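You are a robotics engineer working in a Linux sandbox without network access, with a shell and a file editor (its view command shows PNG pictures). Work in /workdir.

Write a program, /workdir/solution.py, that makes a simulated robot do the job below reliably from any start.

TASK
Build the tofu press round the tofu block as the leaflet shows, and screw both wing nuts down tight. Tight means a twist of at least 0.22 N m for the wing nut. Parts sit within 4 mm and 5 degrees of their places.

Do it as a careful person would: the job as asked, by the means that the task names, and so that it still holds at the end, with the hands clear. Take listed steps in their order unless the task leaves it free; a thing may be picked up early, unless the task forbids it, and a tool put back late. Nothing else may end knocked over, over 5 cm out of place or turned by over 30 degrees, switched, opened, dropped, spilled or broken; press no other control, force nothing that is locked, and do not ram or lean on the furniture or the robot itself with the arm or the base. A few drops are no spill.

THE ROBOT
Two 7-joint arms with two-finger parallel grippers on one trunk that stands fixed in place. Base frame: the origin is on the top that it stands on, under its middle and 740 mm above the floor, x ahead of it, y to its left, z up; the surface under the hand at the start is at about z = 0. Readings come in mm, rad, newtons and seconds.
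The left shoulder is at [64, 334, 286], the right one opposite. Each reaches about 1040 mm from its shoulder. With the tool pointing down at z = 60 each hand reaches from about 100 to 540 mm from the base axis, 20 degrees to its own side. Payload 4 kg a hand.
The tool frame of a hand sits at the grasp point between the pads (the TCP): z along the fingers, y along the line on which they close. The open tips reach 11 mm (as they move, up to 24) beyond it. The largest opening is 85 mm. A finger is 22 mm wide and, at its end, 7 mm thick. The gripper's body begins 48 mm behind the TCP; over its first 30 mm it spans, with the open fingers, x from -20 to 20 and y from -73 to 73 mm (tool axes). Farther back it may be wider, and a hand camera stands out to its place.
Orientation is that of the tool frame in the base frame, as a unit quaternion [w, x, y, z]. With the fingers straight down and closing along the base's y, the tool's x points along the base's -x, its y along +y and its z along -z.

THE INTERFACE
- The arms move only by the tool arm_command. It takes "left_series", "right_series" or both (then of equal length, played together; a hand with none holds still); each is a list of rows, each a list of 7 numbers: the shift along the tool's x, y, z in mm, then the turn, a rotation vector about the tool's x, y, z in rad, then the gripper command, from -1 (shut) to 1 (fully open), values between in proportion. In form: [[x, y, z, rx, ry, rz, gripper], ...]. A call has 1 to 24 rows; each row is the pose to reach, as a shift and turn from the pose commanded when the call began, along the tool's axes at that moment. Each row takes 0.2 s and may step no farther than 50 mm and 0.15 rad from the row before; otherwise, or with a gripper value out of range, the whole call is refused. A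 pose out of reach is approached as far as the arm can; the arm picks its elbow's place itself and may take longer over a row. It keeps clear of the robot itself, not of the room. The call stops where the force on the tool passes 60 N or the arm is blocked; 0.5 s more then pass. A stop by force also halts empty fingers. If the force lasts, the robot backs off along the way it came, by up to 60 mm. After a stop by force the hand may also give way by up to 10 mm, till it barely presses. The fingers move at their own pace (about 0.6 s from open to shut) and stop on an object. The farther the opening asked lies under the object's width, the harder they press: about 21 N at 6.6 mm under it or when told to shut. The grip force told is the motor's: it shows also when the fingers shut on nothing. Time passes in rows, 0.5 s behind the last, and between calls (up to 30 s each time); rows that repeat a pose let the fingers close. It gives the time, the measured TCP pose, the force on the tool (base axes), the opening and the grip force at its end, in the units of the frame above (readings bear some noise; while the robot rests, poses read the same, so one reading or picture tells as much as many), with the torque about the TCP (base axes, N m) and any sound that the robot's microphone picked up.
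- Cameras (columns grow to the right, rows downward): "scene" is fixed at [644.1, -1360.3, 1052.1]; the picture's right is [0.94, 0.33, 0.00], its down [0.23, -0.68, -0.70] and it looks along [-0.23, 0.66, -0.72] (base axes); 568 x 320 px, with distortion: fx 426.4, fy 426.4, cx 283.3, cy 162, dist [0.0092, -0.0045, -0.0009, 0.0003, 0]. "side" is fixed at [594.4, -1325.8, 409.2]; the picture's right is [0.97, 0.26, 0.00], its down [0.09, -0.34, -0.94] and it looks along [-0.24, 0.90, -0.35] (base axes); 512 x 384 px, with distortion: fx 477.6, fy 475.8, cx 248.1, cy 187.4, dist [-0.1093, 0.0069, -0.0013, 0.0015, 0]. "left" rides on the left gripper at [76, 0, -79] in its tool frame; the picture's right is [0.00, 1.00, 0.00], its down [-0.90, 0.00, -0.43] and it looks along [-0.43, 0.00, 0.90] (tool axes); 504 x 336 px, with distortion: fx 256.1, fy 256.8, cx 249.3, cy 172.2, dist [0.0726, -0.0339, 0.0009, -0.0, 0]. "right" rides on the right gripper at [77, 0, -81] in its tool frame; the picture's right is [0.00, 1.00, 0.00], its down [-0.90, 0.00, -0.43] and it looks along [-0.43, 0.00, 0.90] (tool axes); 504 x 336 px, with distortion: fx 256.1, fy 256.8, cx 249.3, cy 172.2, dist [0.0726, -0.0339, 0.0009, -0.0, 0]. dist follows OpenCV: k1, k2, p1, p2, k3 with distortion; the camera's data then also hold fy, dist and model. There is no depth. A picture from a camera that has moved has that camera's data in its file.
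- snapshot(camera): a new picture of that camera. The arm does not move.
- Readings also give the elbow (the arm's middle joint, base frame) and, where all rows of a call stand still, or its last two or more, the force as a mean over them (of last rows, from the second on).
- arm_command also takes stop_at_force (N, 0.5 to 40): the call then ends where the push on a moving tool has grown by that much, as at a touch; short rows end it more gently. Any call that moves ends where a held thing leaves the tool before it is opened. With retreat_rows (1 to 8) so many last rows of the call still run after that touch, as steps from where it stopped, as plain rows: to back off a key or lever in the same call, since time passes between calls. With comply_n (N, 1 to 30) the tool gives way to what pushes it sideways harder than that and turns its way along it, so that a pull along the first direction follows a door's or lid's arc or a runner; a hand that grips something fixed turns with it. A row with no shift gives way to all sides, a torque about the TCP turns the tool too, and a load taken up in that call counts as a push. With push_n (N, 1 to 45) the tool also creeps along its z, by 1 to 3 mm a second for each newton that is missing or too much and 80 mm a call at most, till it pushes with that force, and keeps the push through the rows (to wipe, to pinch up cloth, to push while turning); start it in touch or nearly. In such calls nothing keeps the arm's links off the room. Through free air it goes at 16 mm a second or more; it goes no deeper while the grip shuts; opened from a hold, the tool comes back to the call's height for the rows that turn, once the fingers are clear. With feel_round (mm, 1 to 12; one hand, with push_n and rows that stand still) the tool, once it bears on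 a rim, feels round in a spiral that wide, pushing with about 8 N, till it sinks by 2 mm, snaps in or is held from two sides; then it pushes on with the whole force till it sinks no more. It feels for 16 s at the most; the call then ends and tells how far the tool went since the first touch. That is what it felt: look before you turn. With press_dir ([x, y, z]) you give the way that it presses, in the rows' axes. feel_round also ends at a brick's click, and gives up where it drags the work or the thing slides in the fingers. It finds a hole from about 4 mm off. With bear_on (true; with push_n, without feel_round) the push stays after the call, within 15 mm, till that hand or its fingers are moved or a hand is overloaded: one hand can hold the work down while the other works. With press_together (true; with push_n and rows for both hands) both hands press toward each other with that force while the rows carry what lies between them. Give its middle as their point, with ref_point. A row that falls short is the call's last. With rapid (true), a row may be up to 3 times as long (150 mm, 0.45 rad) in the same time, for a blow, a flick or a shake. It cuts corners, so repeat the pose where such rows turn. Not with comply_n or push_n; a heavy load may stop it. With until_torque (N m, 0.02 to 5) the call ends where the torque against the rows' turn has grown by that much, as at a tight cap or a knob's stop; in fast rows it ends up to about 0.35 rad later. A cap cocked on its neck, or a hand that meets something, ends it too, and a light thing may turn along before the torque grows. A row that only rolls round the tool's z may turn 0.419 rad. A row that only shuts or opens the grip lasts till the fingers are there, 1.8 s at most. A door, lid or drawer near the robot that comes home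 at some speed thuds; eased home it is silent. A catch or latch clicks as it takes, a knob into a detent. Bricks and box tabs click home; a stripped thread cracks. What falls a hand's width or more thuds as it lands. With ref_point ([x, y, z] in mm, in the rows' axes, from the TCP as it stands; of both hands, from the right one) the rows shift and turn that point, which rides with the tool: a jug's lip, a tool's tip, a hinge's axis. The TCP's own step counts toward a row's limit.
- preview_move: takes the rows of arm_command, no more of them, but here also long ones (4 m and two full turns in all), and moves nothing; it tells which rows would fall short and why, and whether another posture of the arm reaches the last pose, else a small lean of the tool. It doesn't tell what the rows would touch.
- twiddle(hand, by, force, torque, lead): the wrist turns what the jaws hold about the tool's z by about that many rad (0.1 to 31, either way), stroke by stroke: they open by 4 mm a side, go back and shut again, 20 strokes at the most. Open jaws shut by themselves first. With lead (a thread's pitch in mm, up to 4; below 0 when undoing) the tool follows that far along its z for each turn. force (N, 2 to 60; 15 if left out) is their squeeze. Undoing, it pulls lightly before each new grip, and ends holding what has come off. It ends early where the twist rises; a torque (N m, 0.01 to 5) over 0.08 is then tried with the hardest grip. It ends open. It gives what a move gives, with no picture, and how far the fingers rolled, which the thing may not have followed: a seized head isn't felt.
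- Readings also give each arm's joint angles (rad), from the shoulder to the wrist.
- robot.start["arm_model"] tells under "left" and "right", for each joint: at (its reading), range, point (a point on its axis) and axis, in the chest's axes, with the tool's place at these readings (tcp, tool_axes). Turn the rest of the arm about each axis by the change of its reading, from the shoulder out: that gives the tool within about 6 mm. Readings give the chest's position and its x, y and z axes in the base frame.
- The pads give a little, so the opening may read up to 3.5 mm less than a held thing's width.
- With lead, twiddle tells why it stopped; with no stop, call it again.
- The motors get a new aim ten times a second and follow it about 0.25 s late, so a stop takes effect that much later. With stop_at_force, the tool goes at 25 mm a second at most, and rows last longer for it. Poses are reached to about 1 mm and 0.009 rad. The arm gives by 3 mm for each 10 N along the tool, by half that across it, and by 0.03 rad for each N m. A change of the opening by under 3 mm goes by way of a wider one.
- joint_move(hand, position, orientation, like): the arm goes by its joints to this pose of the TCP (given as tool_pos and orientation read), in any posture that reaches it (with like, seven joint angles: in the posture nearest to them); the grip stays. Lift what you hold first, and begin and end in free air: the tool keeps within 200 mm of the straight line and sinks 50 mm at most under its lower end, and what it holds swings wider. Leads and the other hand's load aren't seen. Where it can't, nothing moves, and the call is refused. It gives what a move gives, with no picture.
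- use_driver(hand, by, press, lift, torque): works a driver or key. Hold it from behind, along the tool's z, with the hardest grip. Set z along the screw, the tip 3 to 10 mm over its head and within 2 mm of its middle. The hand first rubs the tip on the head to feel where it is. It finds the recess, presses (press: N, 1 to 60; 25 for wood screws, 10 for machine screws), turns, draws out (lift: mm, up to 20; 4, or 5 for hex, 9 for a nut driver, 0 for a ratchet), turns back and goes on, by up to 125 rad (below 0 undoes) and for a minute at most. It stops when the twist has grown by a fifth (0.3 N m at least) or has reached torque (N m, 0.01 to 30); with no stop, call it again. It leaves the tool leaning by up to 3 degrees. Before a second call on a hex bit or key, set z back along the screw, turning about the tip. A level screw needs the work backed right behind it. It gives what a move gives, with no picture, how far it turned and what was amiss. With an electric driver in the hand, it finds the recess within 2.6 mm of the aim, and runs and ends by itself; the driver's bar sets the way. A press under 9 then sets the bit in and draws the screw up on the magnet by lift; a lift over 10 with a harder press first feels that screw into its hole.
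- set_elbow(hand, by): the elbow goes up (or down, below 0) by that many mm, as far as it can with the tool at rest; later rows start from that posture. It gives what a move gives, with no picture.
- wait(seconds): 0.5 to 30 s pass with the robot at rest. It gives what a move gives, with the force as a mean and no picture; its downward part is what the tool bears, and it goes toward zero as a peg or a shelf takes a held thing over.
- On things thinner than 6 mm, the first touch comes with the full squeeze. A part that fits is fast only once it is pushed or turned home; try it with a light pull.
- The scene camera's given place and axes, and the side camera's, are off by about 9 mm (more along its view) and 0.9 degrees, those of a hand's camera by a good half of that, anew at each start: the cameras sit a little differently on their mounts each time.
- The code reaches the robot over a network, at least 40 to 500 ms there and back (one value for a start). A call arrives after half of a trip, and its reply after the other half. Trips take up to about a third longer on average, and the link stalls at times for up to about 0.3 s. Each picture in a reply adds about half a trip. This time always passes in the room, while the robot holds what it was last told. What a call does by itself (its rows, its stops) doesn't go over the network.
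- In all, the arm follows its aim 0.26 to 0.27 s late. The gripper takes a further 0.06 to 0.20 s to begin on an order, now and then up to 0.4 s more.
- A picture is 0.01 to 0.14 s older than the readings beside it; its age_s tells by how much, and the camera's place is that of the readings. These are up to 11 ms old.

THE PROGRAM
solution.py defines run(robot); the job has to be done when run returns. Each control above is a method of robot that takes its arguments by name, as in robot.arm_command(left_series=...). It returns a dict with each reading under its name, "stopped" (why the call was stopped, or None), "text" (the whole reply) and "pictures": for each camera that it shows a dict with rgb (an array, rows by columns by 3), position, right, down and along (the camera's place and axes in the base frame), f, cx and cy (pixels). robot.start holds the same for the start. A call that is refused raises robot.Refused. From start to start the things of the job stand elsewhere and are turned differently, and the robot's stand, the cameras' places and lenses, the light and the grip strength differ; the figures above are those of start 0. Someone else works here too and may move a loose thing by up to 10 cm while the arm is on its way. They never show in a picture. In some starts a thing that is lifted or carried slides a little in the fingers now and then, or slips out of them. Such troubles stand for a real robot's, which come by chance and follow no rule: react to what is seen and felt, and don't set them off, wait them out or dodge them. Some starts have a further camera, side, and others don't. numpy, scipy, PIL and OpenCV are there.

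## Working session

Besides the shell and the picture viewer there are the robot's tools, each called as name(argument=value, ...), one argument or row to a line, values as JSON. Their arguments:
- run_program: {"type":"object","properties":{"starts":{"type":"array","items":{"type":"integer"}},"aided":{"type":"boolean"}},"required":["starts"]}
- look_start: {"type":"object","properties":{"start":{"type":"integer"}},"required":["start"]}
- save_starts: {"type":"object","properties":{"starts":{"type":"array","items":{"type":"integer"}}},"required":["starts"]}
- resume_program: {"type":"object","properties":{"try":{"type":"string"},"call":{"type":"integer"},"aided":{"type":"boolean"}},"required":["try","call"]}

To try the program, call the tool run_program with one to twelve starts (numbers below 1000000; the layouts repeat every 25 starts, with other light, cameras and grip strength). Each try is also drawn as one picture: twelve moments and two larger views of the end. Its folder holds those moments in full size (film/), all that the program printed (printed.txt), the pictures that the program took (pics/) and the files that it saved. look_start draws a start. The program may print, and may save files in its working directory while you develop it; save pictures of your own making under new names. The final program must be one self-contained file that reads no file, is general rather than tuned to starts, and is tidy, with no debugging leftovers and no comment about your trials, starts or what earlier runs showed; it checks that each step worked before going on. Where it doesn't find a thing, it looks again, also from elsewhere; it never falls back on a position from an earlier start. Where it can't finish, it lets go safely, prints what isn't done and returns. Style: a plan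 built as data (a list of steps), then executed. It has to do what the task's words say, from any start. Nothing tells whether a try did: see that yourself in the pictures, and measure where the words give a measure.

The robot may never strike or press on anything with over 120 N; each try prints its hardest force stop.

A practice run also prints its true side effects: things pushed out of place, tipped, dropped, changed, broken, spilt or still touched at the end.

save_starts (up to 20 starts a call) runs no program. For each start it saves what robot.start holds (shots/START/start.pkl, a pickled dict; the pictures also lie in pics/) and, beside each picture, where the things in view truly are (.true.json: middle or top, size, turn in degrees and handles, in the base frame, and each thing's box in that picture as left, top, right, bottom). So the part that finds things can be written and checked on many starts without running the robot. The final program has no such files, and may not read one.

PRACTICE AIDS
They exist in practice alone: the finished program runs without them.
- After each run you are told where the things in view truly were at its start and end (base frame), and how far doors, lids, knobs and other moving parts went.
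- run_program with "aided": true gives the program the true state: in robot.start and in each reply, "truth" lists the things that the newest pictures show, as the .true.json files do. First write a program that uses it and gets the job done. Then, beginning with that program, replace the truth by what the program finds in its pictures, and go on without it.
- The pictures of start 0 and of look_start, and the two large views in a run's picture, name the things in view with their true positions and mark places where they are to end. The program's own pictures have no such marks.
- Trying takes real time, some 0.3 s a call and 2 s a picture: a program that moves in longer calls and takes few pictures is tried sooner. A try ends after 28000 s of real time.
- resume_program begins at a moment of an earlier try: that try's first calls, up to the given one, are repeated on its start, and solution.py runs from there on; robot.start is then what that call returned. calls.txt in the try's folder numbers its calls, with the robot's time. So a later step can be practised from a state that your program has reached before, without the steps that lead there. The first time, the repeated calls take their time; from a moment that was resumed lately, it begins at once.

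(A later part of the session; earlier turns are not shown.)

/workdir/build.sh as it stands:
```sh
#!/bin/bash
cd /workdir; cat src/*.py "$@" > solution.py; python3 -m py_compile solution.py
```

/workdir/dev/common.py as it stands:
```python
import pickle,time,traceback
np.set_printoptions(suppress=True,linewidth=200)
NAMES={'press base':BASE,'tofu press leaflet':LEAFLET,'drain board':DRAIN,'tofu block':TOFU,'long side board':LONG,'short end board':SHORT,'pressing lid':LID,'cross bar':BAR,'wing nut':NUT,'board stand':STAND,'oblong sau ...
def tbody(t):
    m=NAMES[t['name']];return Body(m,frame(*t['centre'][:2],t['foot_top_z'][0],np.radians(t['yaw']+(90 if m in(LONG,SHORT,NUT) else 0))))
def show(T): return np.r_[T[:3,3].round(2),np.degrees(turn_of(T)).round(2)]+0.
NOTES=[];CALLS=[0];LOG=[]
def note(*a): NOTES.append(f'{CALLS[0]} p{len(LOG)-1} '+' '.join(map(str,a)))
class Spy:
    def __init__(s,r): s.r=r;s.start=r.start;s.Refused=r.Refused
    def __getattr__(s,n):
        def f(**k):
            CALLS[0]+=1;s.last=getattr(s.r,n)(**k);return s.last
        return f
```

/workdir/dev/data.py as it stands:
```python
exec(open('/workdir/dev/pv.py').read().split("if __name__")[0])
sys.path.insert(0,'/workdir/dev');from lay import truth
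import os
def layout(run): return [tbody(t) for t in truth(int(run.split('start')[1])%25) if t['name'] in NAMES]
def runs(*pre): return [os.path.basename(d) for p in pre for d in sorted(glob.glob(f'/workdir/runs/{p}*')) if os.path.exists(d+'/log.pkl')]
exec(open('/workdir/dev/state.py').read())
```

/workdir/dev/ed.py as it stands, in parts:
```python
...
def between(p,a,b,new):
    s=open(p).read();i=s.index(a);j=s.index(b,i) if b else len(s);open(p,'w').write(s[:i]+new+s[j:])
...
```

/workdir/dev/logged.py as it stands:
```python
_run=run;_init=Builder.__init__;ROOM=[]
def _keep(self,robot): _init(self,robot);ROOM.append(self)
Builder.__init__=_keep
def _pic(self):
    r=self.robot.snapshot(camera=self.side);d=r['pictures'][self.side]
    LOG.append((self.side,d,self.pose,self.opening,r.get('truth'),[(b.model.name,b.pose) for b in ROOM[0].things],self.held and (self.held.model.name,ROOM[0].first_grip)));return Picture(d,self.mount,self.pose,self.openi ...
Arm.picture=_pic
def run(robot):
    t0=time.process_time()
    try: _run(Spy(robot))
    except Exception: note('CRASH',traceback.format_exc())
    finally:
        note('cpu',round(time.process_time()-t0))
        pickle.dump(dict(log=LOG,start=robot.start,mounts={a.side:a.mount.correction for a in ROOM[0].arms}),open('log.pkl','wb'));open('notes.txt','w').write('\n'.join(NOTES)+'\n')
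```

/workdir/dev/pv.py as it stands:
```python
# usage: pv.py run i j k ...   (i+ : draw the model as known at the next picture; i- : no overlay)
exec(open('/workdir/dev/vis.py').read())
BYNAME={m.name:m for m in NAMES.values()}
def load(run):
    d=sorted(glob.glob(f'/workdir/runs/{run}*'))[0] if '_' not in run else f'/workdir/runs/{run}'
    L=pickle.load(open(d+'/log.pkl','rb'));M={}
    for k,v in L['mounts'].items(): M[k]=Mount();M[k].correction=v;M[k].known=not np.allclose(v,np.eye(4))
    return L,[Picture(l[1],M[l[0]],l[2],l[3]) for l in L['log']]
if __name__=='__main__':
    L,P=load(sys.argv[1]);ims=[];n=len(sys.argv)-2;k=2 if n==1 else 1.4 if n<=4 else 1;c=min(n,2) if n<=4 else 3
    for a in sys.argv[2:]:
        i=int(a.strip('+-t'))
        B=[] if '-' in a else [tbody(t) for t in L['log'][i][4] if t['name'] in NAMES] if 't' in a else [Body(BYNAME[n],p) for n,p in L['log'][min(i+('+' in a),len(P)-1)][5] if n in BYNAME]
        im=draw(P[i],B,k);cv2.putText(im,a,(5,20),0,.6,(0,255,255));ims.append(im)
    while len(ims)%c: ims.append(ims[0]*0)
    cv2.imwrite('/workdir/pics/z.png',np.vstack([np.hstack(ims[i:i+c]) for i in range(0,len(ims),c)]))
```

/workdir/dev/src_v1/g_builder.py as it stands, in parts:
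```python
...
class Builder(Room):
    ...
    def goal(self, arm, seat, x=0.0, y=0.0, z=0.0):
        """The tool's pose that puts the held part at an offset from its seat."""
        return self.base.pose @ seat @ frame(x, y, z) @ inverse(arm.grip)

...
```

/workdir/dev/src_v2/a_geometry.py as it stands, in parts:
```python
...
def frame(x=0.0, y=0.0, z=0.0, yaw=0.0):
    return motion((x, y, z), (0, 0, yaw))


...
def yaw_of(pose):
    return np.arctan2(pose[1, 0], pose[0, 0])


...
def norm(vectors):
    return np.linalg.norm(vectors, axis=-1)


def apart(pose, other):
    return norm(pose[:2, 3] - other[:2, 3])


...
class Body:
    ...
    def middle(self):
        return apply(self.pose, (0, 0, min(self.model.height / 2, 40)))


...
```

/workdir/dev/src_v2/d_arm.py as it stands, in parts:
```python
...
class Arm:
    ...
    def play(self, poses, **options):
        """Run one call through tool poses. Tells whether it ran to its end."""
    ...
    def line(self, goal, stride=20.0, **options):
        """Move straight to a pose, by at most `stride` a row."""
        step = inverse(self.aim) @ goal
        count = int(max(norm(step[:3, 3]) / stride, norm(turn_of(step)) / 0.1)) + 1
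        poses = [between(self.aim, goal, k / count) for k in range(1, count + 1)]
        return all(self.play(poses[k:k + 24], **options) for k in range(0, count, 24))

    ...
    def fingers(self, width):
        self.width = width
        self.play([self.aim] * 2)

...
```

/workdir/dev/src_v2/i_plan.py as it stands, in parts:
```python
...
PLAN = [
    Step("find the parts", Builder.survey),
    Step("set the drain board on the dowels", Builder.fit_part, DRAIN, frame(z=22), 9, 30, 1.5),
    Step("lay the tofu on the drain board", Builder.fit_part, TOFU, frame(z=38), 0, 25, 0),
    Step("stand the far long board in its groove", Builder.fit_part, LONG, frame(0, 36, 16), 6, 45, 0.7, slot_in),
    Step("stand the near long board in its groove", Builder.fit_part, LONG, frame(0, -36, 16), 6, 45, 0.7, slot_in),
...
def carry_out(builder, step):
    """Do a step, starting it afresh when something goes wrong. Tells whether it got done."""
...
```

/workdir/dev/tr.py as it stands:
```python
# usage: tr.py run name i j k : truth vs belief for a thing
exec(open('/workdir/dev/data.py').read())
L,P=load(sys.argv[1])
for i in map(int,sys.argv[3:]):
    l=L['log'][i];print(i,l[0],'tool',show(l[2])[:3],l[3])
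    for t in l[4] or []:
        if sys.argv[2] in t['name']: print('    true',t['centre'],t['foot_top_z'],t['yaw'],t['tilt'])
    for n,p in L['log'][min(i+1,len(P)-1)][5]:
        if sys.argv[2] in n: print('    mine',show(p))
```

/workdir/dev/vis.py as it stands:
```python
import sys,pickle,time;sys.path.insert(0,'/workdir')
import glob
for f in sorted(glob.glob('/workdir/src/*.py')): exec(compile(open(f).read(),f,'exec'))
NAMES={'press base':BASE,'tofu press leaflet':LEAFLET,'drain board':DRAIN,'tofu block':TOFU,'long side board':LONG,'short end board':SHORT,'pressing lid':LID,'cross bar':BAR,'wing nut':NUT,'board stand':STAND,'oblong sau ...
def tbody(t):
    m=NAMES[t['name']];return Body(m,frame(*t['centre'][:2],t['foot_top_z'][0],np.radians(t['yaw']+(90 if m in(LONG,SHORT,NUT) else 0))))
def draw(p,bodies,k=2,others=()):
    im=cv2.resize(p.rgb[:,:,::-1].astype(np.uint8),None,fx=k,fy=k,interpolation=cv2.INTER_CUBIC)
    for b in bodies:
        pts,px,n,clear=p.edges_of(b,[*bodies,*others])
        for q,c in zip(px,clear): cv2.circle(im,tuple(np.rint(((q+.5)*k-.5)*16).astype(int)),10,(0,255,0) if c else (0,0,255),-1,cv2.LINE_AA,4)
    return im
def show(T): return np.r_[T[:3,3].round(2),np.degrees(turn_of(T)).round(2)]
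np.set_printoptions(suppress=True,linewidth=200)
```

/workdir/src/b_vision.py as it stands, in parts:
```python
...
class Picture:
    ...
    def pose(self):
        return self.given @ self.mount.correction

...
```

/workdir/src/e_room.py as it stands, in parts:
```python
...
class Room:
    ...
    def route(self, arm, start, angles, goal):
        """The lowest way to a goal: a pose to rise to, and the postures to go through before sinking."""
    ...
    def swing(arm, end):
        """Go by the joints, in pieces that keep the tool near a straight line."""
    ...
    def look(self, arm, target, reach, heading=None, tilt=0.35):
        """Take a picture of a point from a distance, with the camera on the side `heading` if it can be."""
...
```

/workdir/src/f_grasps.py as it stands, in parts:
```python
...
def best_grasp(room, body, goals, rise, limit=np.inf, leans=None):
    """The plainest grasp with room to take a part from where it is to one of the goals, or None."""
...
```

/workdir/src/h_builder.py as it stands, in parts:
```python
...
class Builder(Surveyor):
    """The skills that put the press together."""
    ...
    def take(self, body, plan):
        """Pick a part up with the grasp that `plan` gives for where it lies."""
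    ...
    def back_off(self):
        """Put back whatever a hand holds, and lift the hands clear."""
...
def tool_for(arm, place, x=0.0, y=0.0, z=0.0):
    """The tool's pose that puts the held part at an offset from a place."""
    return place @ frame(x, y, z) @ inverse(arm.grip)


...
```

```bash
cd /workdir; cat runs/024*/notes.txt | cut -c1-200 | tail -30
```

```text
5 p0  grasp right 4.2 15 12
10 p1  near [-0.13 -0.04  0.59] 0.91
12 p1  shut 12.2 [0.3 0.1 0.6]
15 p2   !! stopped in row 6 (right hand): the held thing left the tool; the commanded pose is now the measured one [] [ 0.1 -0.4  0.2]
15 p2 CRASH Traceback (most recent call last):
  File "solution.py", line 1587, in run
    try: _run(Spy(robot))
         ~~~~^^^^^^^^^^^^
  File "solution.py", line 1625, in _run
    trial(room)
    ~~~~~^^^^^^
  File "solution.py", line 1630, in trial
    g=room.take(body,lambda:best_grasp(room,body,goals,72));room.travel(g.arm,tool_for(g.arm,g.goal,z=72));room.check_grip(g.arm)
                                                            ~~~~~~~~~~~^^^^^^^^^^^^^^^^^^^^^^^^^^^^^^^^^^^
  File "solution.py", line 929, in travel
    if way[0][2, 3] > arm.pose[2, 3] + 1 and not arm.line(way[0]):
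                                                 ~~~~~~~~^^^^^^^^
  File "solution.py", line 799, in line
    return all(self.play(poses[k:k + 24], **options) for k in range(0, count, 24))
  File "solution.py", line 799, in <genexpr>
    return all(self.play(poses[k:k + 24], **options) for k in range(0, count, 24))
               ~~~~~~~~~^^^^^^^^^^^^^^^^^^^^^^^^^^^^
  File "solution.py", line 781, in play
    self.read(self.robot.arm_command(**{f"{self.side}_series": rows}, **options))
    ~~~~~~~~~^^^^^^^^^^^^^^^^^^^^^^^^^^^^^^^^^^^^^^^^^^^^^^^^^^^^^^^^^^^^^^^^^^^^
  File "solution.py", line 755, in read
    raise Trouble(f"the {name} slipped out of the fingers")
<run_path>.Trouble: the short end board slipped out of the fingers

15 p2 cpu 4
```

```bash
cd /workdir && cat > dev/drops.py <<'E'
# practice only: build up to step k, then open the fingers on the way with each further part and photograph the outcome
def _run(robot):
    room=Builder(robot);rng=np.random.default_rng(int(robot.start['pictures']['right']['rgb'].sum()));k=rng.choice([1,1,2,3,3,4,5])
    for st in PLAN[:k]:
        if not carry_out(room,st): return
    gone=[]
    for st in PLAN[k:]:
        if st.skill is not Builder.fit_part: continue
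        try:
            body=min((b for b in room.things if b.model is st.model and b not in room.base.load),key=lambda b:apart(b.pose,room.base.pose),default=None)
            if body is None: continue
            goals=[room.base.pose@st.seat@frame(yaw=y) for y in(0,np.pi)]
            g=room.take(body,lambda:best_grasp(room,body,goals,st.hover+15));arm=g.arm
            top,post=room.route(arm,arm.pose,arm.angles,tool_for(arm,g.goal,z=st.hover));u=rng.random()
            if u<.25: arm.line(between(arm.aim,top,4*u));step=np.array([0,0,15.])
            else:
                arm.line(top);q0=arm.angles;room.swing(arm,q0+(u-.25)/.75*(post[0]-q0));step=(g.goal[:3,3]-room.origin[:3,3])*(1,1,0);step*=rng.uniform(3,20)/norm(step)
            at=body.pose;arm.held=None;arm.width=min(85,arm.opening+8);arm.play([frame(*step*i)@arm.aim for i in(1,2,3)])
            room.things.remove(body);arm.fingers(85);c=at[:3,3]*(1,1,0)+(0,0,30)
            for h in(0,2.1,4.2): room.look(arm,c,280,yaw_of(arm.pose)*0+yaw_of(room.base.pose)-np.pi/2+h,0.0)
            T=[t for l in LOG[-3:] for t in l[4] if t['name']==body.model.name and all(norm(b.middle()-t['centre'])>8 for b in room.things if b.model is body.model) and t['centre'] not in gone]
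            if T: gone.append(T[0]['centre'])
            note('DROP',body.model.name,'|',round(u,2),at[:3,3].round().tolist(),'|',T and (T[0]['centre'],T[0]['foot_top_z'],T[0]['yaw'],T[0]['tilt']))
        except Trouble as t: note('TROUBLE',t);room.back_off()
E
./build.sh dev/common.py dev/logged.py dev/drops.py
```

```text
(no output)
```

run_program(
  starts=[1,2,4,8,13,21,22,24],
  aided=true,
)

```text
start 1: the program ran to its end; ended at 633 s after 208 calls; force stops 0; side effects: tp tofu was dropped, not set down; tp bar was dropped, not set down; tp lid was dropped, not set down; picture: runs/025_start1/film.png
truly, at the start (base frame, mm): drain board middle [276.0, 12.0, 8.0], turned -154.0 degrees; tofu block middle [631.0, -668.0, 18.0], turned 43.0 degrees; long side board middle [582.0, -382.0, 43.0], turned 48.0 degrees; long side board middle [614.0, -346.0, 43.0], turned 48.0 degrees; short end board middle [517.0, -452.0, 40.0], turned 48.0 degrees; short end board middle [550.0, -417.0, 40.0], turned 48.0 degrees; pressing lid middle [232.0, -302.0, 20.0], turned 48.0 degrees; cross bar middle [274.0, -129.0, 8.0], turned 50.0 degrees; wing nut middle [285.0, -406.0, 11.0], turned -89.0 degrees; wing nut middle [174.0, -262.0, 11.0], turned -119.0 degrees; oblong saucer middle [528.0, -675.0, 5.0], turned 80.0 degrees; board stand middle [566.0, -399.0, 8.0], turned -42.0 degrees; press base middle [403.0, -233.0, 71.0], turned -45.0 degrees; tofu press leaflet middle [656.0, -128.0, 133.0], turned -50.0 degrees
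truly, at the end (base frame, mm): drain board middle [276.0, 10.0, 8.0], turned -154.0 degrees; tofu block middle [604.0, -422.0, 97.0], turned 85.0 degrees; long side board middle [580.0, -384.0, 43.0], turned 48.0 degrees; long side board middle [614.0, -346.0, 43.0], turned 48.0 degrees; short end board middle [517.0, -452.0, 40.0], turned 48.0 degrees; short end board middle [548.0, -419.0, 40.0], turned 48.0 degrees; pressing lid middle [252.0, -283.0, 20.0], turned 1.0 degrees; cross bar middle [286.0, -134.0, 8.0], turned 45.0 degrees; wing nut middle [320.0, -393.0, 11.0], turned -94.0 degrees; wing nut middle [189.0, -224.0, 11.0], turned -6.0 degrees; press base middle [403.0, -233.0, 71.0], turned -45.0 degrees; board stand middle [566.0, -399.0, 8.0], turned -42.0 degrees; tofu press leaflet middle [656.0, -128.0, 133.0], turned -50.0 degrees

start 2: the program ran to its end; ended at 708 s after 238 calls; force stops 0; side effects: tp side0 was dropped, not set down; tp end0 was dropped, not set down; tp bar was dropped, not set down; tp end1 was dropped, not set down; tp floor was dropped, not set down; picture: runs/025_start2/film.png
truly, at the start (base frame, mm): drain board middle [280.0, 259.0, 8.0], turned -161.0 degrees; tofu block middle [350.0, -562.0, 22.0], turned -19.0 degrees; long side board middle [366.0, -351.0, 43.0], turned -4.0 degrees; long side board middle [413.0, -355.0, 43.0], turned -4.0 degrees; short end board middle [270.0, -344.0, 40.0], turned -4.0 degrees; short end board middle [318.0, -348.0, 40.0], turned -4.0 degrees; pressing lid middle [186.0, -337.0, 20.0], turned -94.0 degrees; cross bar middle [339.0, 115.0, 8.0], turned 10.0 degrees; wing nut middle [196.0, -151.0, 11.0], turned -129.0 degrees; wing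 nut middle [217.0, 4.0, 11.0], turned -166.0 degrees; tofu press leaflet middle [580.0, -64.0, 133.0], turned -92.0 degrees; oblong saucer middle [350.0, -562.0, 5.0], turned -16.0 degrees; press base middle [370.0, -100.0, 71.0], turned -90.0 degrees; board stand middle [342.0, -349.0, 8.0], turned -94.0 degrees
truly, at the end (base frame, mm): drain board middle [381.0, -104.0, 37.0], turned 96.0 degrees; tofu block middle [350.0, -561.0, 22.0], turned -20.0 degrees; long side board middle [366.0, -349.0, 48.0], turned -5.0 degrees; long side board middle [419.0, -355.0, 48.0], turned -4.0 degrees; short end board middle [371.0, -240.0, 54.0], turned 37.0 degrees; short end board middle [285.0, -206.0, 25.0], turned 0.0 degrees; pressing lid middle [186.0, -337.0, 20.0], turned -94.0 degrees; cross bar middle [343.0, 115.0, 8.0], turned 13.0 degrees; wing nut middle [216.0, -169.0, 8.0], turned -78.0 degrees; wing nut middle [147.0, 58.0, 11.0], turned 180.0 degrees; press base middle [370.0, -100.0, 71.0], turned -90.0 degrees; tofu press leaflet middle [580.0, -64.0, 133.0], turned -92.0 degrees; board stand middle [341.0, -349.0, 8.0], turned -94.0 degrees

start 4: the program ran to its end; ended at 723 s after 275 calls; force stops 0; side effects: none; picture: runs/025_start4/film.png
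truly, at the start (base frame, mm): drain board middle [399.0, 252.0, 8.0], turned 120.0 degrees; tofu block middle [544.0, -383.0, 18.0], turned 67.0 degrees; long side board middle [342.0, -337.0, 43.0], turned -1.0 degrees; long side board middle [390.0, -338.0, 43.0], turned -1.0 degrees; short end board middle [246.0, -335.0, 40.0], turned -1.0 degrees; short end board middle [294.0, -336.0, 40.0], turned -1.0 degrees; pressing lid middle [248.0, -124.0, 20.0], turned -89.0 degrees; cross bar middle [296.0, 114.0, 8.0], turned 2.0 degrees; wing nut middle [120.0, 9.0, 11.0], turned -170.0 degrees; wing nut middle [171.0, -293.0, 11.0], turned 131.0 degrees; tofu press leaflet middle [584.0, -25.0, 133.0], turned -91.0 degrees; board stand middle [318.0, -336.0, 8.0], turned -91.0 degrees; oblong saucer middle [310.0, -515.0, 5.0], turned 0.0 degrees; press base middle [370.0, -100.0, 71.0], turned -90.0 degrees
truly, at the end (base frame, mm): drain board middle [370.0, -100.0, 30.0], turned 90.0 degrees; tofu block middle [370.0, -100.0, 56.0], turned 90.0 degrees; long side board middle [416.0, -101.0, 53.0], turned 0.0 degrees; long side board middle [334.0, -103.0, 56.0], turned 0.0 degrees; short end board middle [354.0, -286.0, 22.0], turned 179.0 degrees; short end board middle [289.0, -344.0, 40.0], turned -1.0 degrees; pressing lid middle [231.0, -98.0, 20.0], turned -92.0 degrees; cross bar middle [346.0, -7.0, 63.0], turned -39.0 degrees; wing nut middle [216.0, -27.0, 11.0], turned -171.0 degrees; wing nut middle [172.0, -294.0, 11.0], turned 131.0 degrees; board stand middle [318.0, -336.0, 8.0], turned -91.0 degrees; press base middle [370.0, -100.0, 71.0], turned -90.0 degrees; oblong saucer middle [310.0, -515.0, 5.0], turned 0.0 degrees; tofu press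 leaflet middle [584.0, -25.0, 133.0], turned -91.0 degrees

start 8: the program ran to its end; ended at 1105 s after 371 calls; force stops 0; side effects: none; picture: runs/025_start8/film.png
truly, at the start (base frame, mm): drain board middle [112.0, 78.0, 8.0], turned -74.0 degrees; tofu block middle [394.0, -510.0, 18.0], turned -50.0 degrees; long side board middle [560.0, -271.0, 43.0], turned 55.0 degrees; long side board middle [588.0, -231.0, 43.0], turned 55.0 degrees; short end board middle [505.0, -349.0, 40.0], turned 55.0 degrees; short end board middle [533.0, -310.0, 40.0], turned 55.0 degrees; pressing lid middle [268.0, -361.0, 20.0], turned -59.0 degrees; cross bar middle [200.0, -25.0, 8.0], turned 44.0 degrees; wing nut middle [176.0, -143.0, 11.0], turned 9.0 degrees; wing nut middle [288.0, -243.0, 11.0], turned -89.0 degrees; tofu press leaflet middle [527.0, 92.0, 133.0], turned -37.0 degrees; press base middle [368.0, -127.0, 71.0], turned -45.0 degrees; board stand middle [546.0, -290.0, 8.0], turned -35.0 degrees; oblong saucer middle [619.0, -463.0, 5.0], turned 45.0 degrees
truly, at the end (base frame, mm): drain board middle [368.0, -127.0, 30.0], turned -45.0 degrees; tofu block middle [368.0, -127.0, 56.0], turned -45.0 degrees; long side board middle [537.0, -177.0, 25.0], turned -131.0 degrees; long side board middle [620.0, -180.0, 18.0], turned -138.0 degrees; short end board middle [501.0, -349.0, 40.0], turned 55.0 degrees; short end board middle [534.0, -312.0, 40.0], turned 55.0 degrees; pressing lid middle [260.0, -286.0, 22.0], turned -81.0 degrees; cross bar middle [201.0, -25.0, 8.0], turned 47.0 degrees; wing nut middle [246.0, -170.0, 11.0], turned 105.0 degrees; wing nut middle [263.0, -249.0, 13.0], turned -57.0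 degrees; press base middle [368.0, -127.0, 71.0], turned -45.0 degrees; tofu press leaflet middle [527.0, 92.0, 133.0], turned -37.0 degrees; board stand middle [545.0, -291.0, 8.0], turned -35.0 degrees

start 13: the program ran to its end; ended at 758 s after 264 calls; force stops 0; side effects: tp end1 was dropped, not set down; tp side0 was dropped, not set down; tp lid was dropped, not set down; picture: runs/025_start13/film.png
truly, at the start (base frame, mm): drain board middle [390.0, 306.0, 8.0], turned -19.0 degrees; tofu block middle [394.0, -435.0, 22.0], turned -9.0 degrees; long side board middle [302.0, -254.0, 43.0], turned 0.0 degrees; long side board middle [350.0, -254.0, 43.0], turned 0.0 degrees; short end board middle [206.0, -254.0, 40.0], turned 0.0 degrees; short end board middle [254.0, -254.0, 40.0], turned 0.0 degrees; pressing lid middle [141.0, 50.0, 20.0], turned 159.0 degrees; cross bar middle [340.0, 180.0, 8.0], turned 2.0 degrees; wing nut middle [281.0, 280.0, 11.0], turned 129.0 degrees; wing nut middle [240.0, 83.0, 11.0], turned 113.0 degrees; tofu press leaflet middle [586.0, -67.0, 133.0], turned -94.0 degrees; press base middle [370.0, 0.0, 71.0], turned -90.0 degrees; board stand middle [278.0, -254.0, 8.0], turned -90.0 degrees; oblong saucer middle [394.0, -435.0, 5.0], turned -6.0 degrees
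truly, at the end (base frame, mm): drain board middle [370.0, 0.0, 30.0], turned -90.0 degrees; tofu block middle [371.0, 1.0, 56.0], turned 90.0 degrees; long side board middle [303.0, -255.0, 43.0], turned 0.0 degrees; long side board middle [416.0, -1.0, 53.0], turned 0.0 degrees; short end board middle [210.0, -252.0, 40.0], turned 0.0 degrees; short end board middle [254.0, -249.0, 40.0], turned 0.0 degrees; pressing lid middle [145.0, 52.0, 20.0], turned 160.0 degrees; cross bar middle [370.0, 24.0, 82.0], turned -74.0 degrees; wing nut middle [318.0, 134.0, 13.0], turned -33.0 degrees; wing nut middle [219.0, 64.0, 11.0], turned 156.0 degrees; press base middle [370.0, 0.0, 71.0], turned -90.0 degrees; tofu press leaflet middle [586.0, -67.0, 133.0], turned -94.0 degrees

start 21: the program ran to its end; ended at 620 s after 247 calls; force stops 0; side effects: tp side0 was dropped, not set down; tp tofu was dropped, not set down; tp floor was dropped, not set down; tp side1 was dropped, not set down; tp end0 was dropped, not set down; tp end1 was dropped, not set down; picture: runs/025_start21/film.png
truly, at the start (base frame, mm): drain board middle [145.0, 116.0, 8.0], turned -3.0 degrees; tofu block middle [381.0, -432.0, 18.0], turned -32.0 degrees; long side board middle [546.0, -290.0, 43.0], turned 46.0 degrees; long side board middle [579.0, -256.0, 43.0], turned 46.0 degrees; short end board middle [479.0, -359.0, 40.0], turned 46.0 degrees; short end board middle [512.0, -325.0, 40.0], turned 46.0 degrees; pressing lid middle [275.0, -309.0, 20.0], turned 67.0 degrees; cross bar middle [194.0, -51.0, 8.0], turned -140.0 degrees; wing nut middle [208.0, -146.0, 11.0], turned -76.0 degrees; wing nut middle [135.0, -187.0, 11.0], turned -131.0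 degrees; tofu press leaflet middle [579.0, -30.0, 133.0], turned -48.0 degrees; oblong saucer middle [619.0, -463.0, 5.0], turned 45.0 degrees; press base middle [368.0, -127.0, 71.0], turned -45.0 degrees; board stand middle [529.0, -307.0, 8.0], turned -44.0 degrees
truly, at the end (base frame, mm): drain board middle [296.0, -1.0, 28.0], turned -13.0 degrees; tofu block middle [376.0, -167.0, 45.0], turned -42.0 degrees; long side board middle [484.0, -212.0, 57.0], turned 42.0 degrees; long side board middle [567.0, -205.0, 23.0], turned -146.0 degrees; short end board middle [478.0, -330.0, 50.0], turned 29.0 degrees; short end board middle [491.0, -284.0, 50.0], turned 65.0 degrees; pressing lid middle [274.0, -309.0, 20.0], turned 67.0 degrees; cross bar middle [194.0, -50.0, 8.0], turned -139.0 degrees; wing nut middle [236.0, -135.0, 8.0], turned -81.0 degrees; wing nut middle [134.0, -189.0, 11.0], turned -130.0 degrees; press base middle [368.0, -127.0, 71.0], turned -45.0 degrees

start 22: the program ran to its end; ended at 931 s after 244 calls; force stops 0; side effects: none; picture: runs/025_start22/film.png
truly, at the start (base frame, mm): drain board middle [248.0, 68.0, 8.0], turned 31.0 degrees; tofu block middle [709.0, -486.0, 22.0], turned 70.0 degrees; long side board middle [545.0, -359.0, 43.0], turned 42.0 degrees; long side board middle [581.0, -327.0, 43.0], turned 42.0 degrees; short end board middle [474.0, -424.0, 40.0], turned 42.0 degrees; short end board middle [510.0, -391.0, 40.0], turned 42.0 degrees; pressing lid middle [168.0, -194.0, 20.0], turned 154.0 degrees; cross bar middle [210.0, -116.0, 8.0], turned -47.0 degrees; wing nut middle [377.0, -301.0, 11.0], turned 92.0 degrees; wing nut middle [346.0, -410.0, 11.0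], turned -153.0 degrees; board stand middle [528.0, -375.0, 8.0], turned -48.0 degrees; oblong saucer middle [709.0, -486.0, 5.0], turned 73.0 degrees; tofu press leaflet middle [621.0, 22.0, 133.0], turned -45.0 degrees; press base middle [403.0, -163.0, 71.0], turned -45.0 degrees
truly, at the end (base frame, mm): drain board middle [403.0, -163.0, 30.0], turned -45.0 degrees; tofu block middle [709.0, -486.0, 22.0], turned 70.0 degrees; long side board middle [545.0, -359.0, 43.0], turned 42.0 degrees; long side board middle [581.0, -327.0, 43.0], turned 42.0 degrees; short end board middle [474.0, -424.0, 40.0], turned 42.0 degrees; short end board middle [510.0, -391.0, 40.0], turned 42.0 degrees; pressing lid middle [168.0, -194.0, 20.0], turned 154.0 degrees; cross bar middle [210.0, -116.0, 8.0], turned -47.0 degrees; wing nut middle [377.0, -301.0, 11.0], turned 92.0 degrees; wing nut middle [346.0, -410.0, 11.0], turned -153.0 degrees; oblong saucer middle [709.0, -486.0, 5.0], turned 73.0 degrees; board stand middle [528.0, -375.0, 8.0], turned -48.0 degrees
set the drain board on the dowels: the drain board slipped out of the fingers
set the drain board on the dowels: the drain board slipped out of the fingers
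set the drain board on the dowels: the drain board is not where it was
set the drain board on the dowels: no drain board is to be seen
set the drain board on the dowels: no drain board is to be seen
set the drain board on the dowels: no drain board is to be seen
set the drain board on the dowels: no drain board is to be seen

start 24: the program ran to its end; ended at 674 s after 249 calls; force stops 0; side effects: tp end0 was dropped, not set down; tp bar was dropped, not set down; tp side0 was dropped, not set down; tp side1 was dropped, not set down; tp lid was dropped, not set down; tp end1 was dropped, not set down; picture: runs/025_start24/film.png
truly, at the start (base frame, mm): drain board middle [162.0, 20.0, 8.0], turned -130.0 degrees; tofu block middle [585.0, -535.0, 22.0], turned 67.0 degrees; long side board middle [505.0, -320.0, 43.0], turned 44.0 degrees; long side board middle [540.0, -287.0, 43.0], turned 44.0 degrees; short end board middle [437.0, -387.0, 40.0], turned 44.0 degrees; short end board middle [471.0, -353.0, 40.0], turned 44.0 degrees; pressing lid middle [256.0, -231.0, 20.0], turned -90.0 degrees; cross bar middle [233.0, -26.0, 8.0], turned -137.0 degrees; wing nut middle [88.0, -95.0, 11.0], turned 74.0 degrees; wing nut middle [114.0, -202.0, 11.0], turned 144.0 degrees; tofu press leaflet middle [506.0, 89.0, 133.0], turned -42.0 degrees; press base middle [368.0, -127.0, 71.0], turned -45.0 degrees; board stand middle [488.0, -337.0, 8.0], turned -46.0 degrees; oblong saucer middle [585.0, -535.0, 5.0], turned 70.0 degrees
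truly, at the end (base frame, mm): drain board middle [368.0, -127.0, 30.0], turned 135.0 degrees; tofu block middle [661.0, -409.0, 18.0], turned 30.0 degrees; long side board middle [494.0, -278.0, 56.0], turned 47.0 degrees; long side board middle [548.0, -268.0, 53.0], turned 46.0 degrees; short end board middle [366.0, -289.0, 17.0], turned 134.0 degrees; short end board middle [490.0, -334.0, 22.0], turned -112.0 degrees; pressing lid middle [285.0, -200.0, 30.0], turned -63.0 degrees; cross bar middle [232.0, -24.0, 8.0], turned -138.0 degrees; wing nut middle [280.0, -89.0, 33.0], turned -149.0 degrees; wing nut middle [366.0, -156.0, 49.0], turned 63.0 degrees; press base middle [368.0, -127.0, 71.0], turned -45.0 degrees; tofu press leaflet middle [506.0, 89.0, 133.0], turned -42.0 degrees; board stand middle [488.0, -337.0, 8.0], turned -46.0 degrees
```

```bash
cd /workdir; grep -E "DROP" runs/025*/notes.txt | sed -E 's/runs.025_start//; s/.notes.txt:[0-9]+//; s/DROP //; s/\.0([],])/\1/g' | sort -k3,4 ; grep -E "TROUB|CRASH" runs/025*/notes.txt | cut -c10-
```

```text
1 p47 cross bar | 0.39 [276, -125, 168] | ([286, -134, 8], [0, 16], 45, 0)
13 p56 cross bar | 0.89 [372, 29, 167] | ([370, 24, 82], [74, 90], -74, 0)
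2 p54 cross bar | 0.27 [342, 112, 165] | ([343, 115, 8], [0, 16], 13, 0)
24 p55 cross bar | 0.21 [233, -26, 143] | ([232, -24, 8], [0, 16], -138, 0)
4 p56 cross bar | 0.69 [358, -12, 167] | ([346, -7, 63], [0, 125], -39, 91)
8 p57 cross bar | 0.0 [201, -26, 45] | ([201, -25, 8], [0, 16], 47, 0)
1 p13 drain board | 0.05 [277, 11, 69] | ([276, 10, 8], [0, 16], -154, 0)
2 p13 drain board | 0.98 [374, -90, 166] | ([381, -105, 37], [18, 55], 96, 18)
21 p13 drain board | 0.64 [294, 8, 166] | ([296, -1, 28], [15, 42], -13, 5)
13 p32 long side board | 0.13 [302, -253, 110] | ([303, -255, 43], [6, 80], 0, 0)
2 p25 long side board | 0.26 [365, -348, 166] | ([366, -349, 48], [6, 90], -4, 4)
2 p31 long side board | 0.08 [414, -353, 88] | ([418, -355, 48], [6, 91], -4, 9)
21 p25 long side board | 0.51 [503, -209, 166] | ([496, -202, 58], [16, 99], 45, 3)
21 p31 long side board | 0.4 [536, -222, 170] | ([484, -212, 57], [15, 98], 42, 23)
24 p25 long side board | 0.41 [514, -237, 166] | ([548, -268, 53], [16, 90], 46, 0)
24 p31 long side board | 0.68 [421, -206, 167] | ([487, -284, 56], [16, 96], 40, 2)
8 p27 long side board | 0.59 [495, -179, 167] | ([503, -200, 54], [15, 92], 20, 35)
8 p33 long side board | 0.17 [589, -233, 128] | ([537, -177, 25], [0, 50], -130, 104)
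1 p37 pressing lid | 0.49 [274, -267, 163] | ([252, -279, 20], [0, 40], -2, 0)
13 p50 pressing lid | 0.26 [145, 52, 164] | ([146, 52, 20], [0, 40], 160, 0)
21 p49 pressing lid | 0.05 [274, -310, 65] | ([274, -309, 20], [0, 40], 67, 0)
24 p49 pressing lid | 0.5 [295, -198, 162] | ([285, -200, 30], [-1, 61], -63, 27)
4 p50 pressing lid | 0.79 [333, -103, 166] | ([331, -100, 113], [91, 135], -91, 2)
8 p51 pressing lid | 0.68 [352, -251, 167] | ([260, -286, 22], [-12, 56], -81, 142)
13 p38 short end board | 0.24 [254, -254, 162] | ([254, -249, 40], [6, 74], 0, 0)
13 p44 short end board | 0.08 [205, -253, 87] | ([210, -252, 40], [6, 75], 0, 9)
2 p37 short end board | 0.55 [352, -291, 170] | ([297, -209, 27], [15, 40], 0, 100)
2 p43 short end board | 0.65 [376, -239, 184] | ([371, -240, 54], [16, 93], 37, 5)
21 p37 short end board | 0.59 [490, -281, 177] | ([491, -284, 50], [16, 84], 65, 0)
21 p43 short end board | 0.48 [483, -337, 176] | ([478, -330, 50], [16, 84], 29, 0)
24 p37 short end board | 0.19 [471, -354, 139] | ([490, -333, 22], [16, 28], -153, 90)
24 p43 short end board | 0.48 [429, -281, 163] | ([366, -289, 17], [0, 35], 134, 83)
4 p38 short end board | 0.22 [294, -336, 153] | ([294, -344, 40], [6, 74], -1, 0)
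4 p44 short end board | 0.45 [308, -314, 178] | ([354, -286, 22], [16, 28], 179, 90)
8 p39 short end board | 0.06 [536, -311, 77] | ([534, -312, 40], [6, 74], 55, 0)
8 p45 short end board | 0.12 [503, -350, 108] | ([501, -349, 40], [6, 74], 55, 0)
1 p19 tofu block | 0.61 [609, -414, 185] | ([604, -422, 97], [72, 122], 85, 7)
2 p19 tofu block | 0.07 [351, -562, 81] | ([350, -561, 22], [4, 40], -20, 0)
21 p19 tofu block | 0.93 [379, -156, 162] | ([376, -167, 45], [22, 68], -42, 13)
24 p19 tofu block | 0.48 [570, -372, 170] | ([661, -409, 18], [0, 36], 30, 180)
1 p53 wing nut | 0.35 [314, -399, 167] | ([320, -393, 11], [0, 21], -94, 0)
1 p59 wing nut | 0.5 [233, -235, 165] | ([189, -224, 11], [-9, 31], -6, 79)
13 p62 wing nut | 0.28 [245, 79, 165] | ([219, 64, 11], [0, 21], 156, 0)
13 p68 wing nut | 0.8 [357, 153, 168] | ([318, 134, 13], [-10, 36], -33, 68)
2 p60 wing nut | 0.6 [277, -185, 170] | ([216, -169, 8], [-6, 21], -78, 124)
21 p57 wing nut | 0.42 [257, -140, 168] | ([236, -135, 8], [-7, 23], -81, 97)
21 p67 wing nut | 0.05 [133, -187, 69] | ([134, -189, 11], [0, 21], -130, 0)
24 p61 wing nut | 0.86 [366, -156, 167] | ([366, -156, 49], [38, 59], 63, 0)
24 p67 wing nut | 0.9 [270, -95, 153] | ([280, -89, 33], [22, 43], -149, 0)
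4 p62 wing nut | 0.48 [217, -27, 165] | ([216, -27, 11], [0, 21], -171, 0)
4 p68 wing nut | 0.04 [171, -294, 66] | ([172, -294, 11], [0, 21], 131, 0)
8 p94 wing nut | 0.82 [273, -80, 167] | ([246, -170, 11], [0, 21], 105, 0)
start1/notes.txt:74 p22 TROUBLE the long side board is not where it was
start1/notes.txt:82 p25 TROUBLE the long side board is not where it was
start1/notes.txt:90 p28 TROUBLE the short end board is not where it was
start1/notes.txt:98 p31 TROUBLE the short end board is not where it was
start2/notes.txt:171 p48 TROUBLE the left arm refused a move: it found no way there; nothing moved
start2/notes.txt:237 p62 TROUBLE the wing nut has been moved
start21/notes.txt:185 p51 TROUBLE the cross bar has been moved
start22/notes.txt:34 p10 TROUBLE the drain board slipped out of the fingers
start22/notes.txt:49 p13 TROUBLE the drain board slipped out of the fingers
start22/notes.txt:90 p29 TROUBLE the drain board is not where it was
start22/notes.txt:128 p45 TROUBLE no drain board is to be seen
start22/notes.txt:166 p61 TROUBLE no drain board is to be seen
start22/notes.txt:204 p77 TROUBLE no drain board is to be seen
start22/notes.txt:244 p93 TROUBLE no drain board is to be seen
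start8/notes.txt:349 p88 TROUBLE the wing nut is not where it was
```

```bash
cd /workdir; grep -E " p([7-9]|1[0-7]) " runs/025_start22/notes.txt | cut -c1-200 | tail -n +8; python3 dev/tr.py 025_start22 drain 9 10 11 13 14; sed -n 30,52p runs/025_start22/calls.txt | tr '\n' ';'; python3 dev/pv.py 025_start22 10- 11- 13- 14-
```

```text
21 p7  found wing nut [ 376.71 -300.83    0.      0.      0.      2.1 ] [(0.88, 0.93), (0.64, 0.0), (0.64, 0.45)]
21 p7 set the drain board on the dowels
24 p8   recognise drain board [ 0.27 -0.57  0.    0.    0.   -0.05] [(0.91, 1.0)]
24 p8  grasp right 1.9 7 57
29 p9  near [ 0.09  0.21 -0.05] 1.0
31 p9  shut 56.7 [-0.3 -1.1  0. ]
34 p10 TROUBLE the drain board slipped out of the fingers
35 p10   !! stopped in row 1 (right hand): the held thing left the tool; the commanded pose is now the measured one [] [-0.5 -0.3  0.2]
35 p10 set the drain board on the dowels
38 p11   recognise drain board [  -0.14    1.63 -164.4    -0.2     0.02   -4.34] [(0.91, 1.0)]
38 p11  grasp right 1.9 7 57
42 p12  near [ 0.29 -0.19  0.01] 1.0
44 p12  shut 56.9 [0.1 0.  0.9]
49 p13   !! stopped in row 3 (right hand): the held thing left the tool; the commanded pose is now the measured one [] [ 0.6  0.7 -0.3]
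49 p13 TROUBLE the drain board slipped out of the fingers
50 p13 set the drain board on the dowels
52 p14   recognise drain board None [(0.33, 0.57)]
54 p15   recognise drain board None [(0.33, 0.54), (0.32, 0.01)]
56 p16   recognise drain board None [(0.33, 0.59)]
58 p17  found drain board None [(0.31, 0.1)]
9 right tool [256.2  72.6  69.1] 67.1
    true [248.0, 68.0, 8.0] [0.0, 16.0] 31.0 0
    mine [248.89  68.54   0.     0.    -0.    31.23]
10 right tool [255.2  72.6  24. ] 56.7
    true [248.0, 69.0, 8.0] [0.0, 16.0] 31.0 0
    mine [248.57  68.86 164.4    0.2    0.02  31.51]
11 right tool [301.5  69.2 299.6] 45.2
    true [247.0, 71.0, 8.0] [0.0, 16.0] 27.0 0
    mine [247.38  70.7   -0.    -0.     0.    27.17]
13 right tool [254.5  75.1  22.8] 56.9
    true [247.0, 71.0, 8.0] [0.0, 16.0] 27.0 0
    mine [ 402.35 -162.42  121.08   -0.04   -0.11  -45.12]
14 right tool [ 428.5 -207.7  256.6] 44.9
    true [403.0, -163.0, 30.0] [22.0, 38.0] -45.0 0
    mine [ 402.35 -162.42  121.08   -0.04   -0.11  -45.12]
30 108.6 s arm_command;31 110.2 s arm_command;32 110.4 s snapshot;33 112.5 s arm_command;34 114.5 s arm_command;35 115.5 s arm_command;36 118.2 s arm_command;37 120.1 s joint_move;38 120.3 s snapshot;39 122.8 s arm_command;40 125.2 s joint_move;41 130.6 s arm_command;42 130.8 s snapshot;43 133.8 s arm_command;44 135.3 s arm_command;45 135.6 s snapshot;46 137.7 s arm_command;47 139.7 s arm_command;48 142.6 s joint_move;49 145.2 s arm_command;50 147.2 s arm_command;51 150.3 s joint_move;52 150.5 s snapshot;
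```

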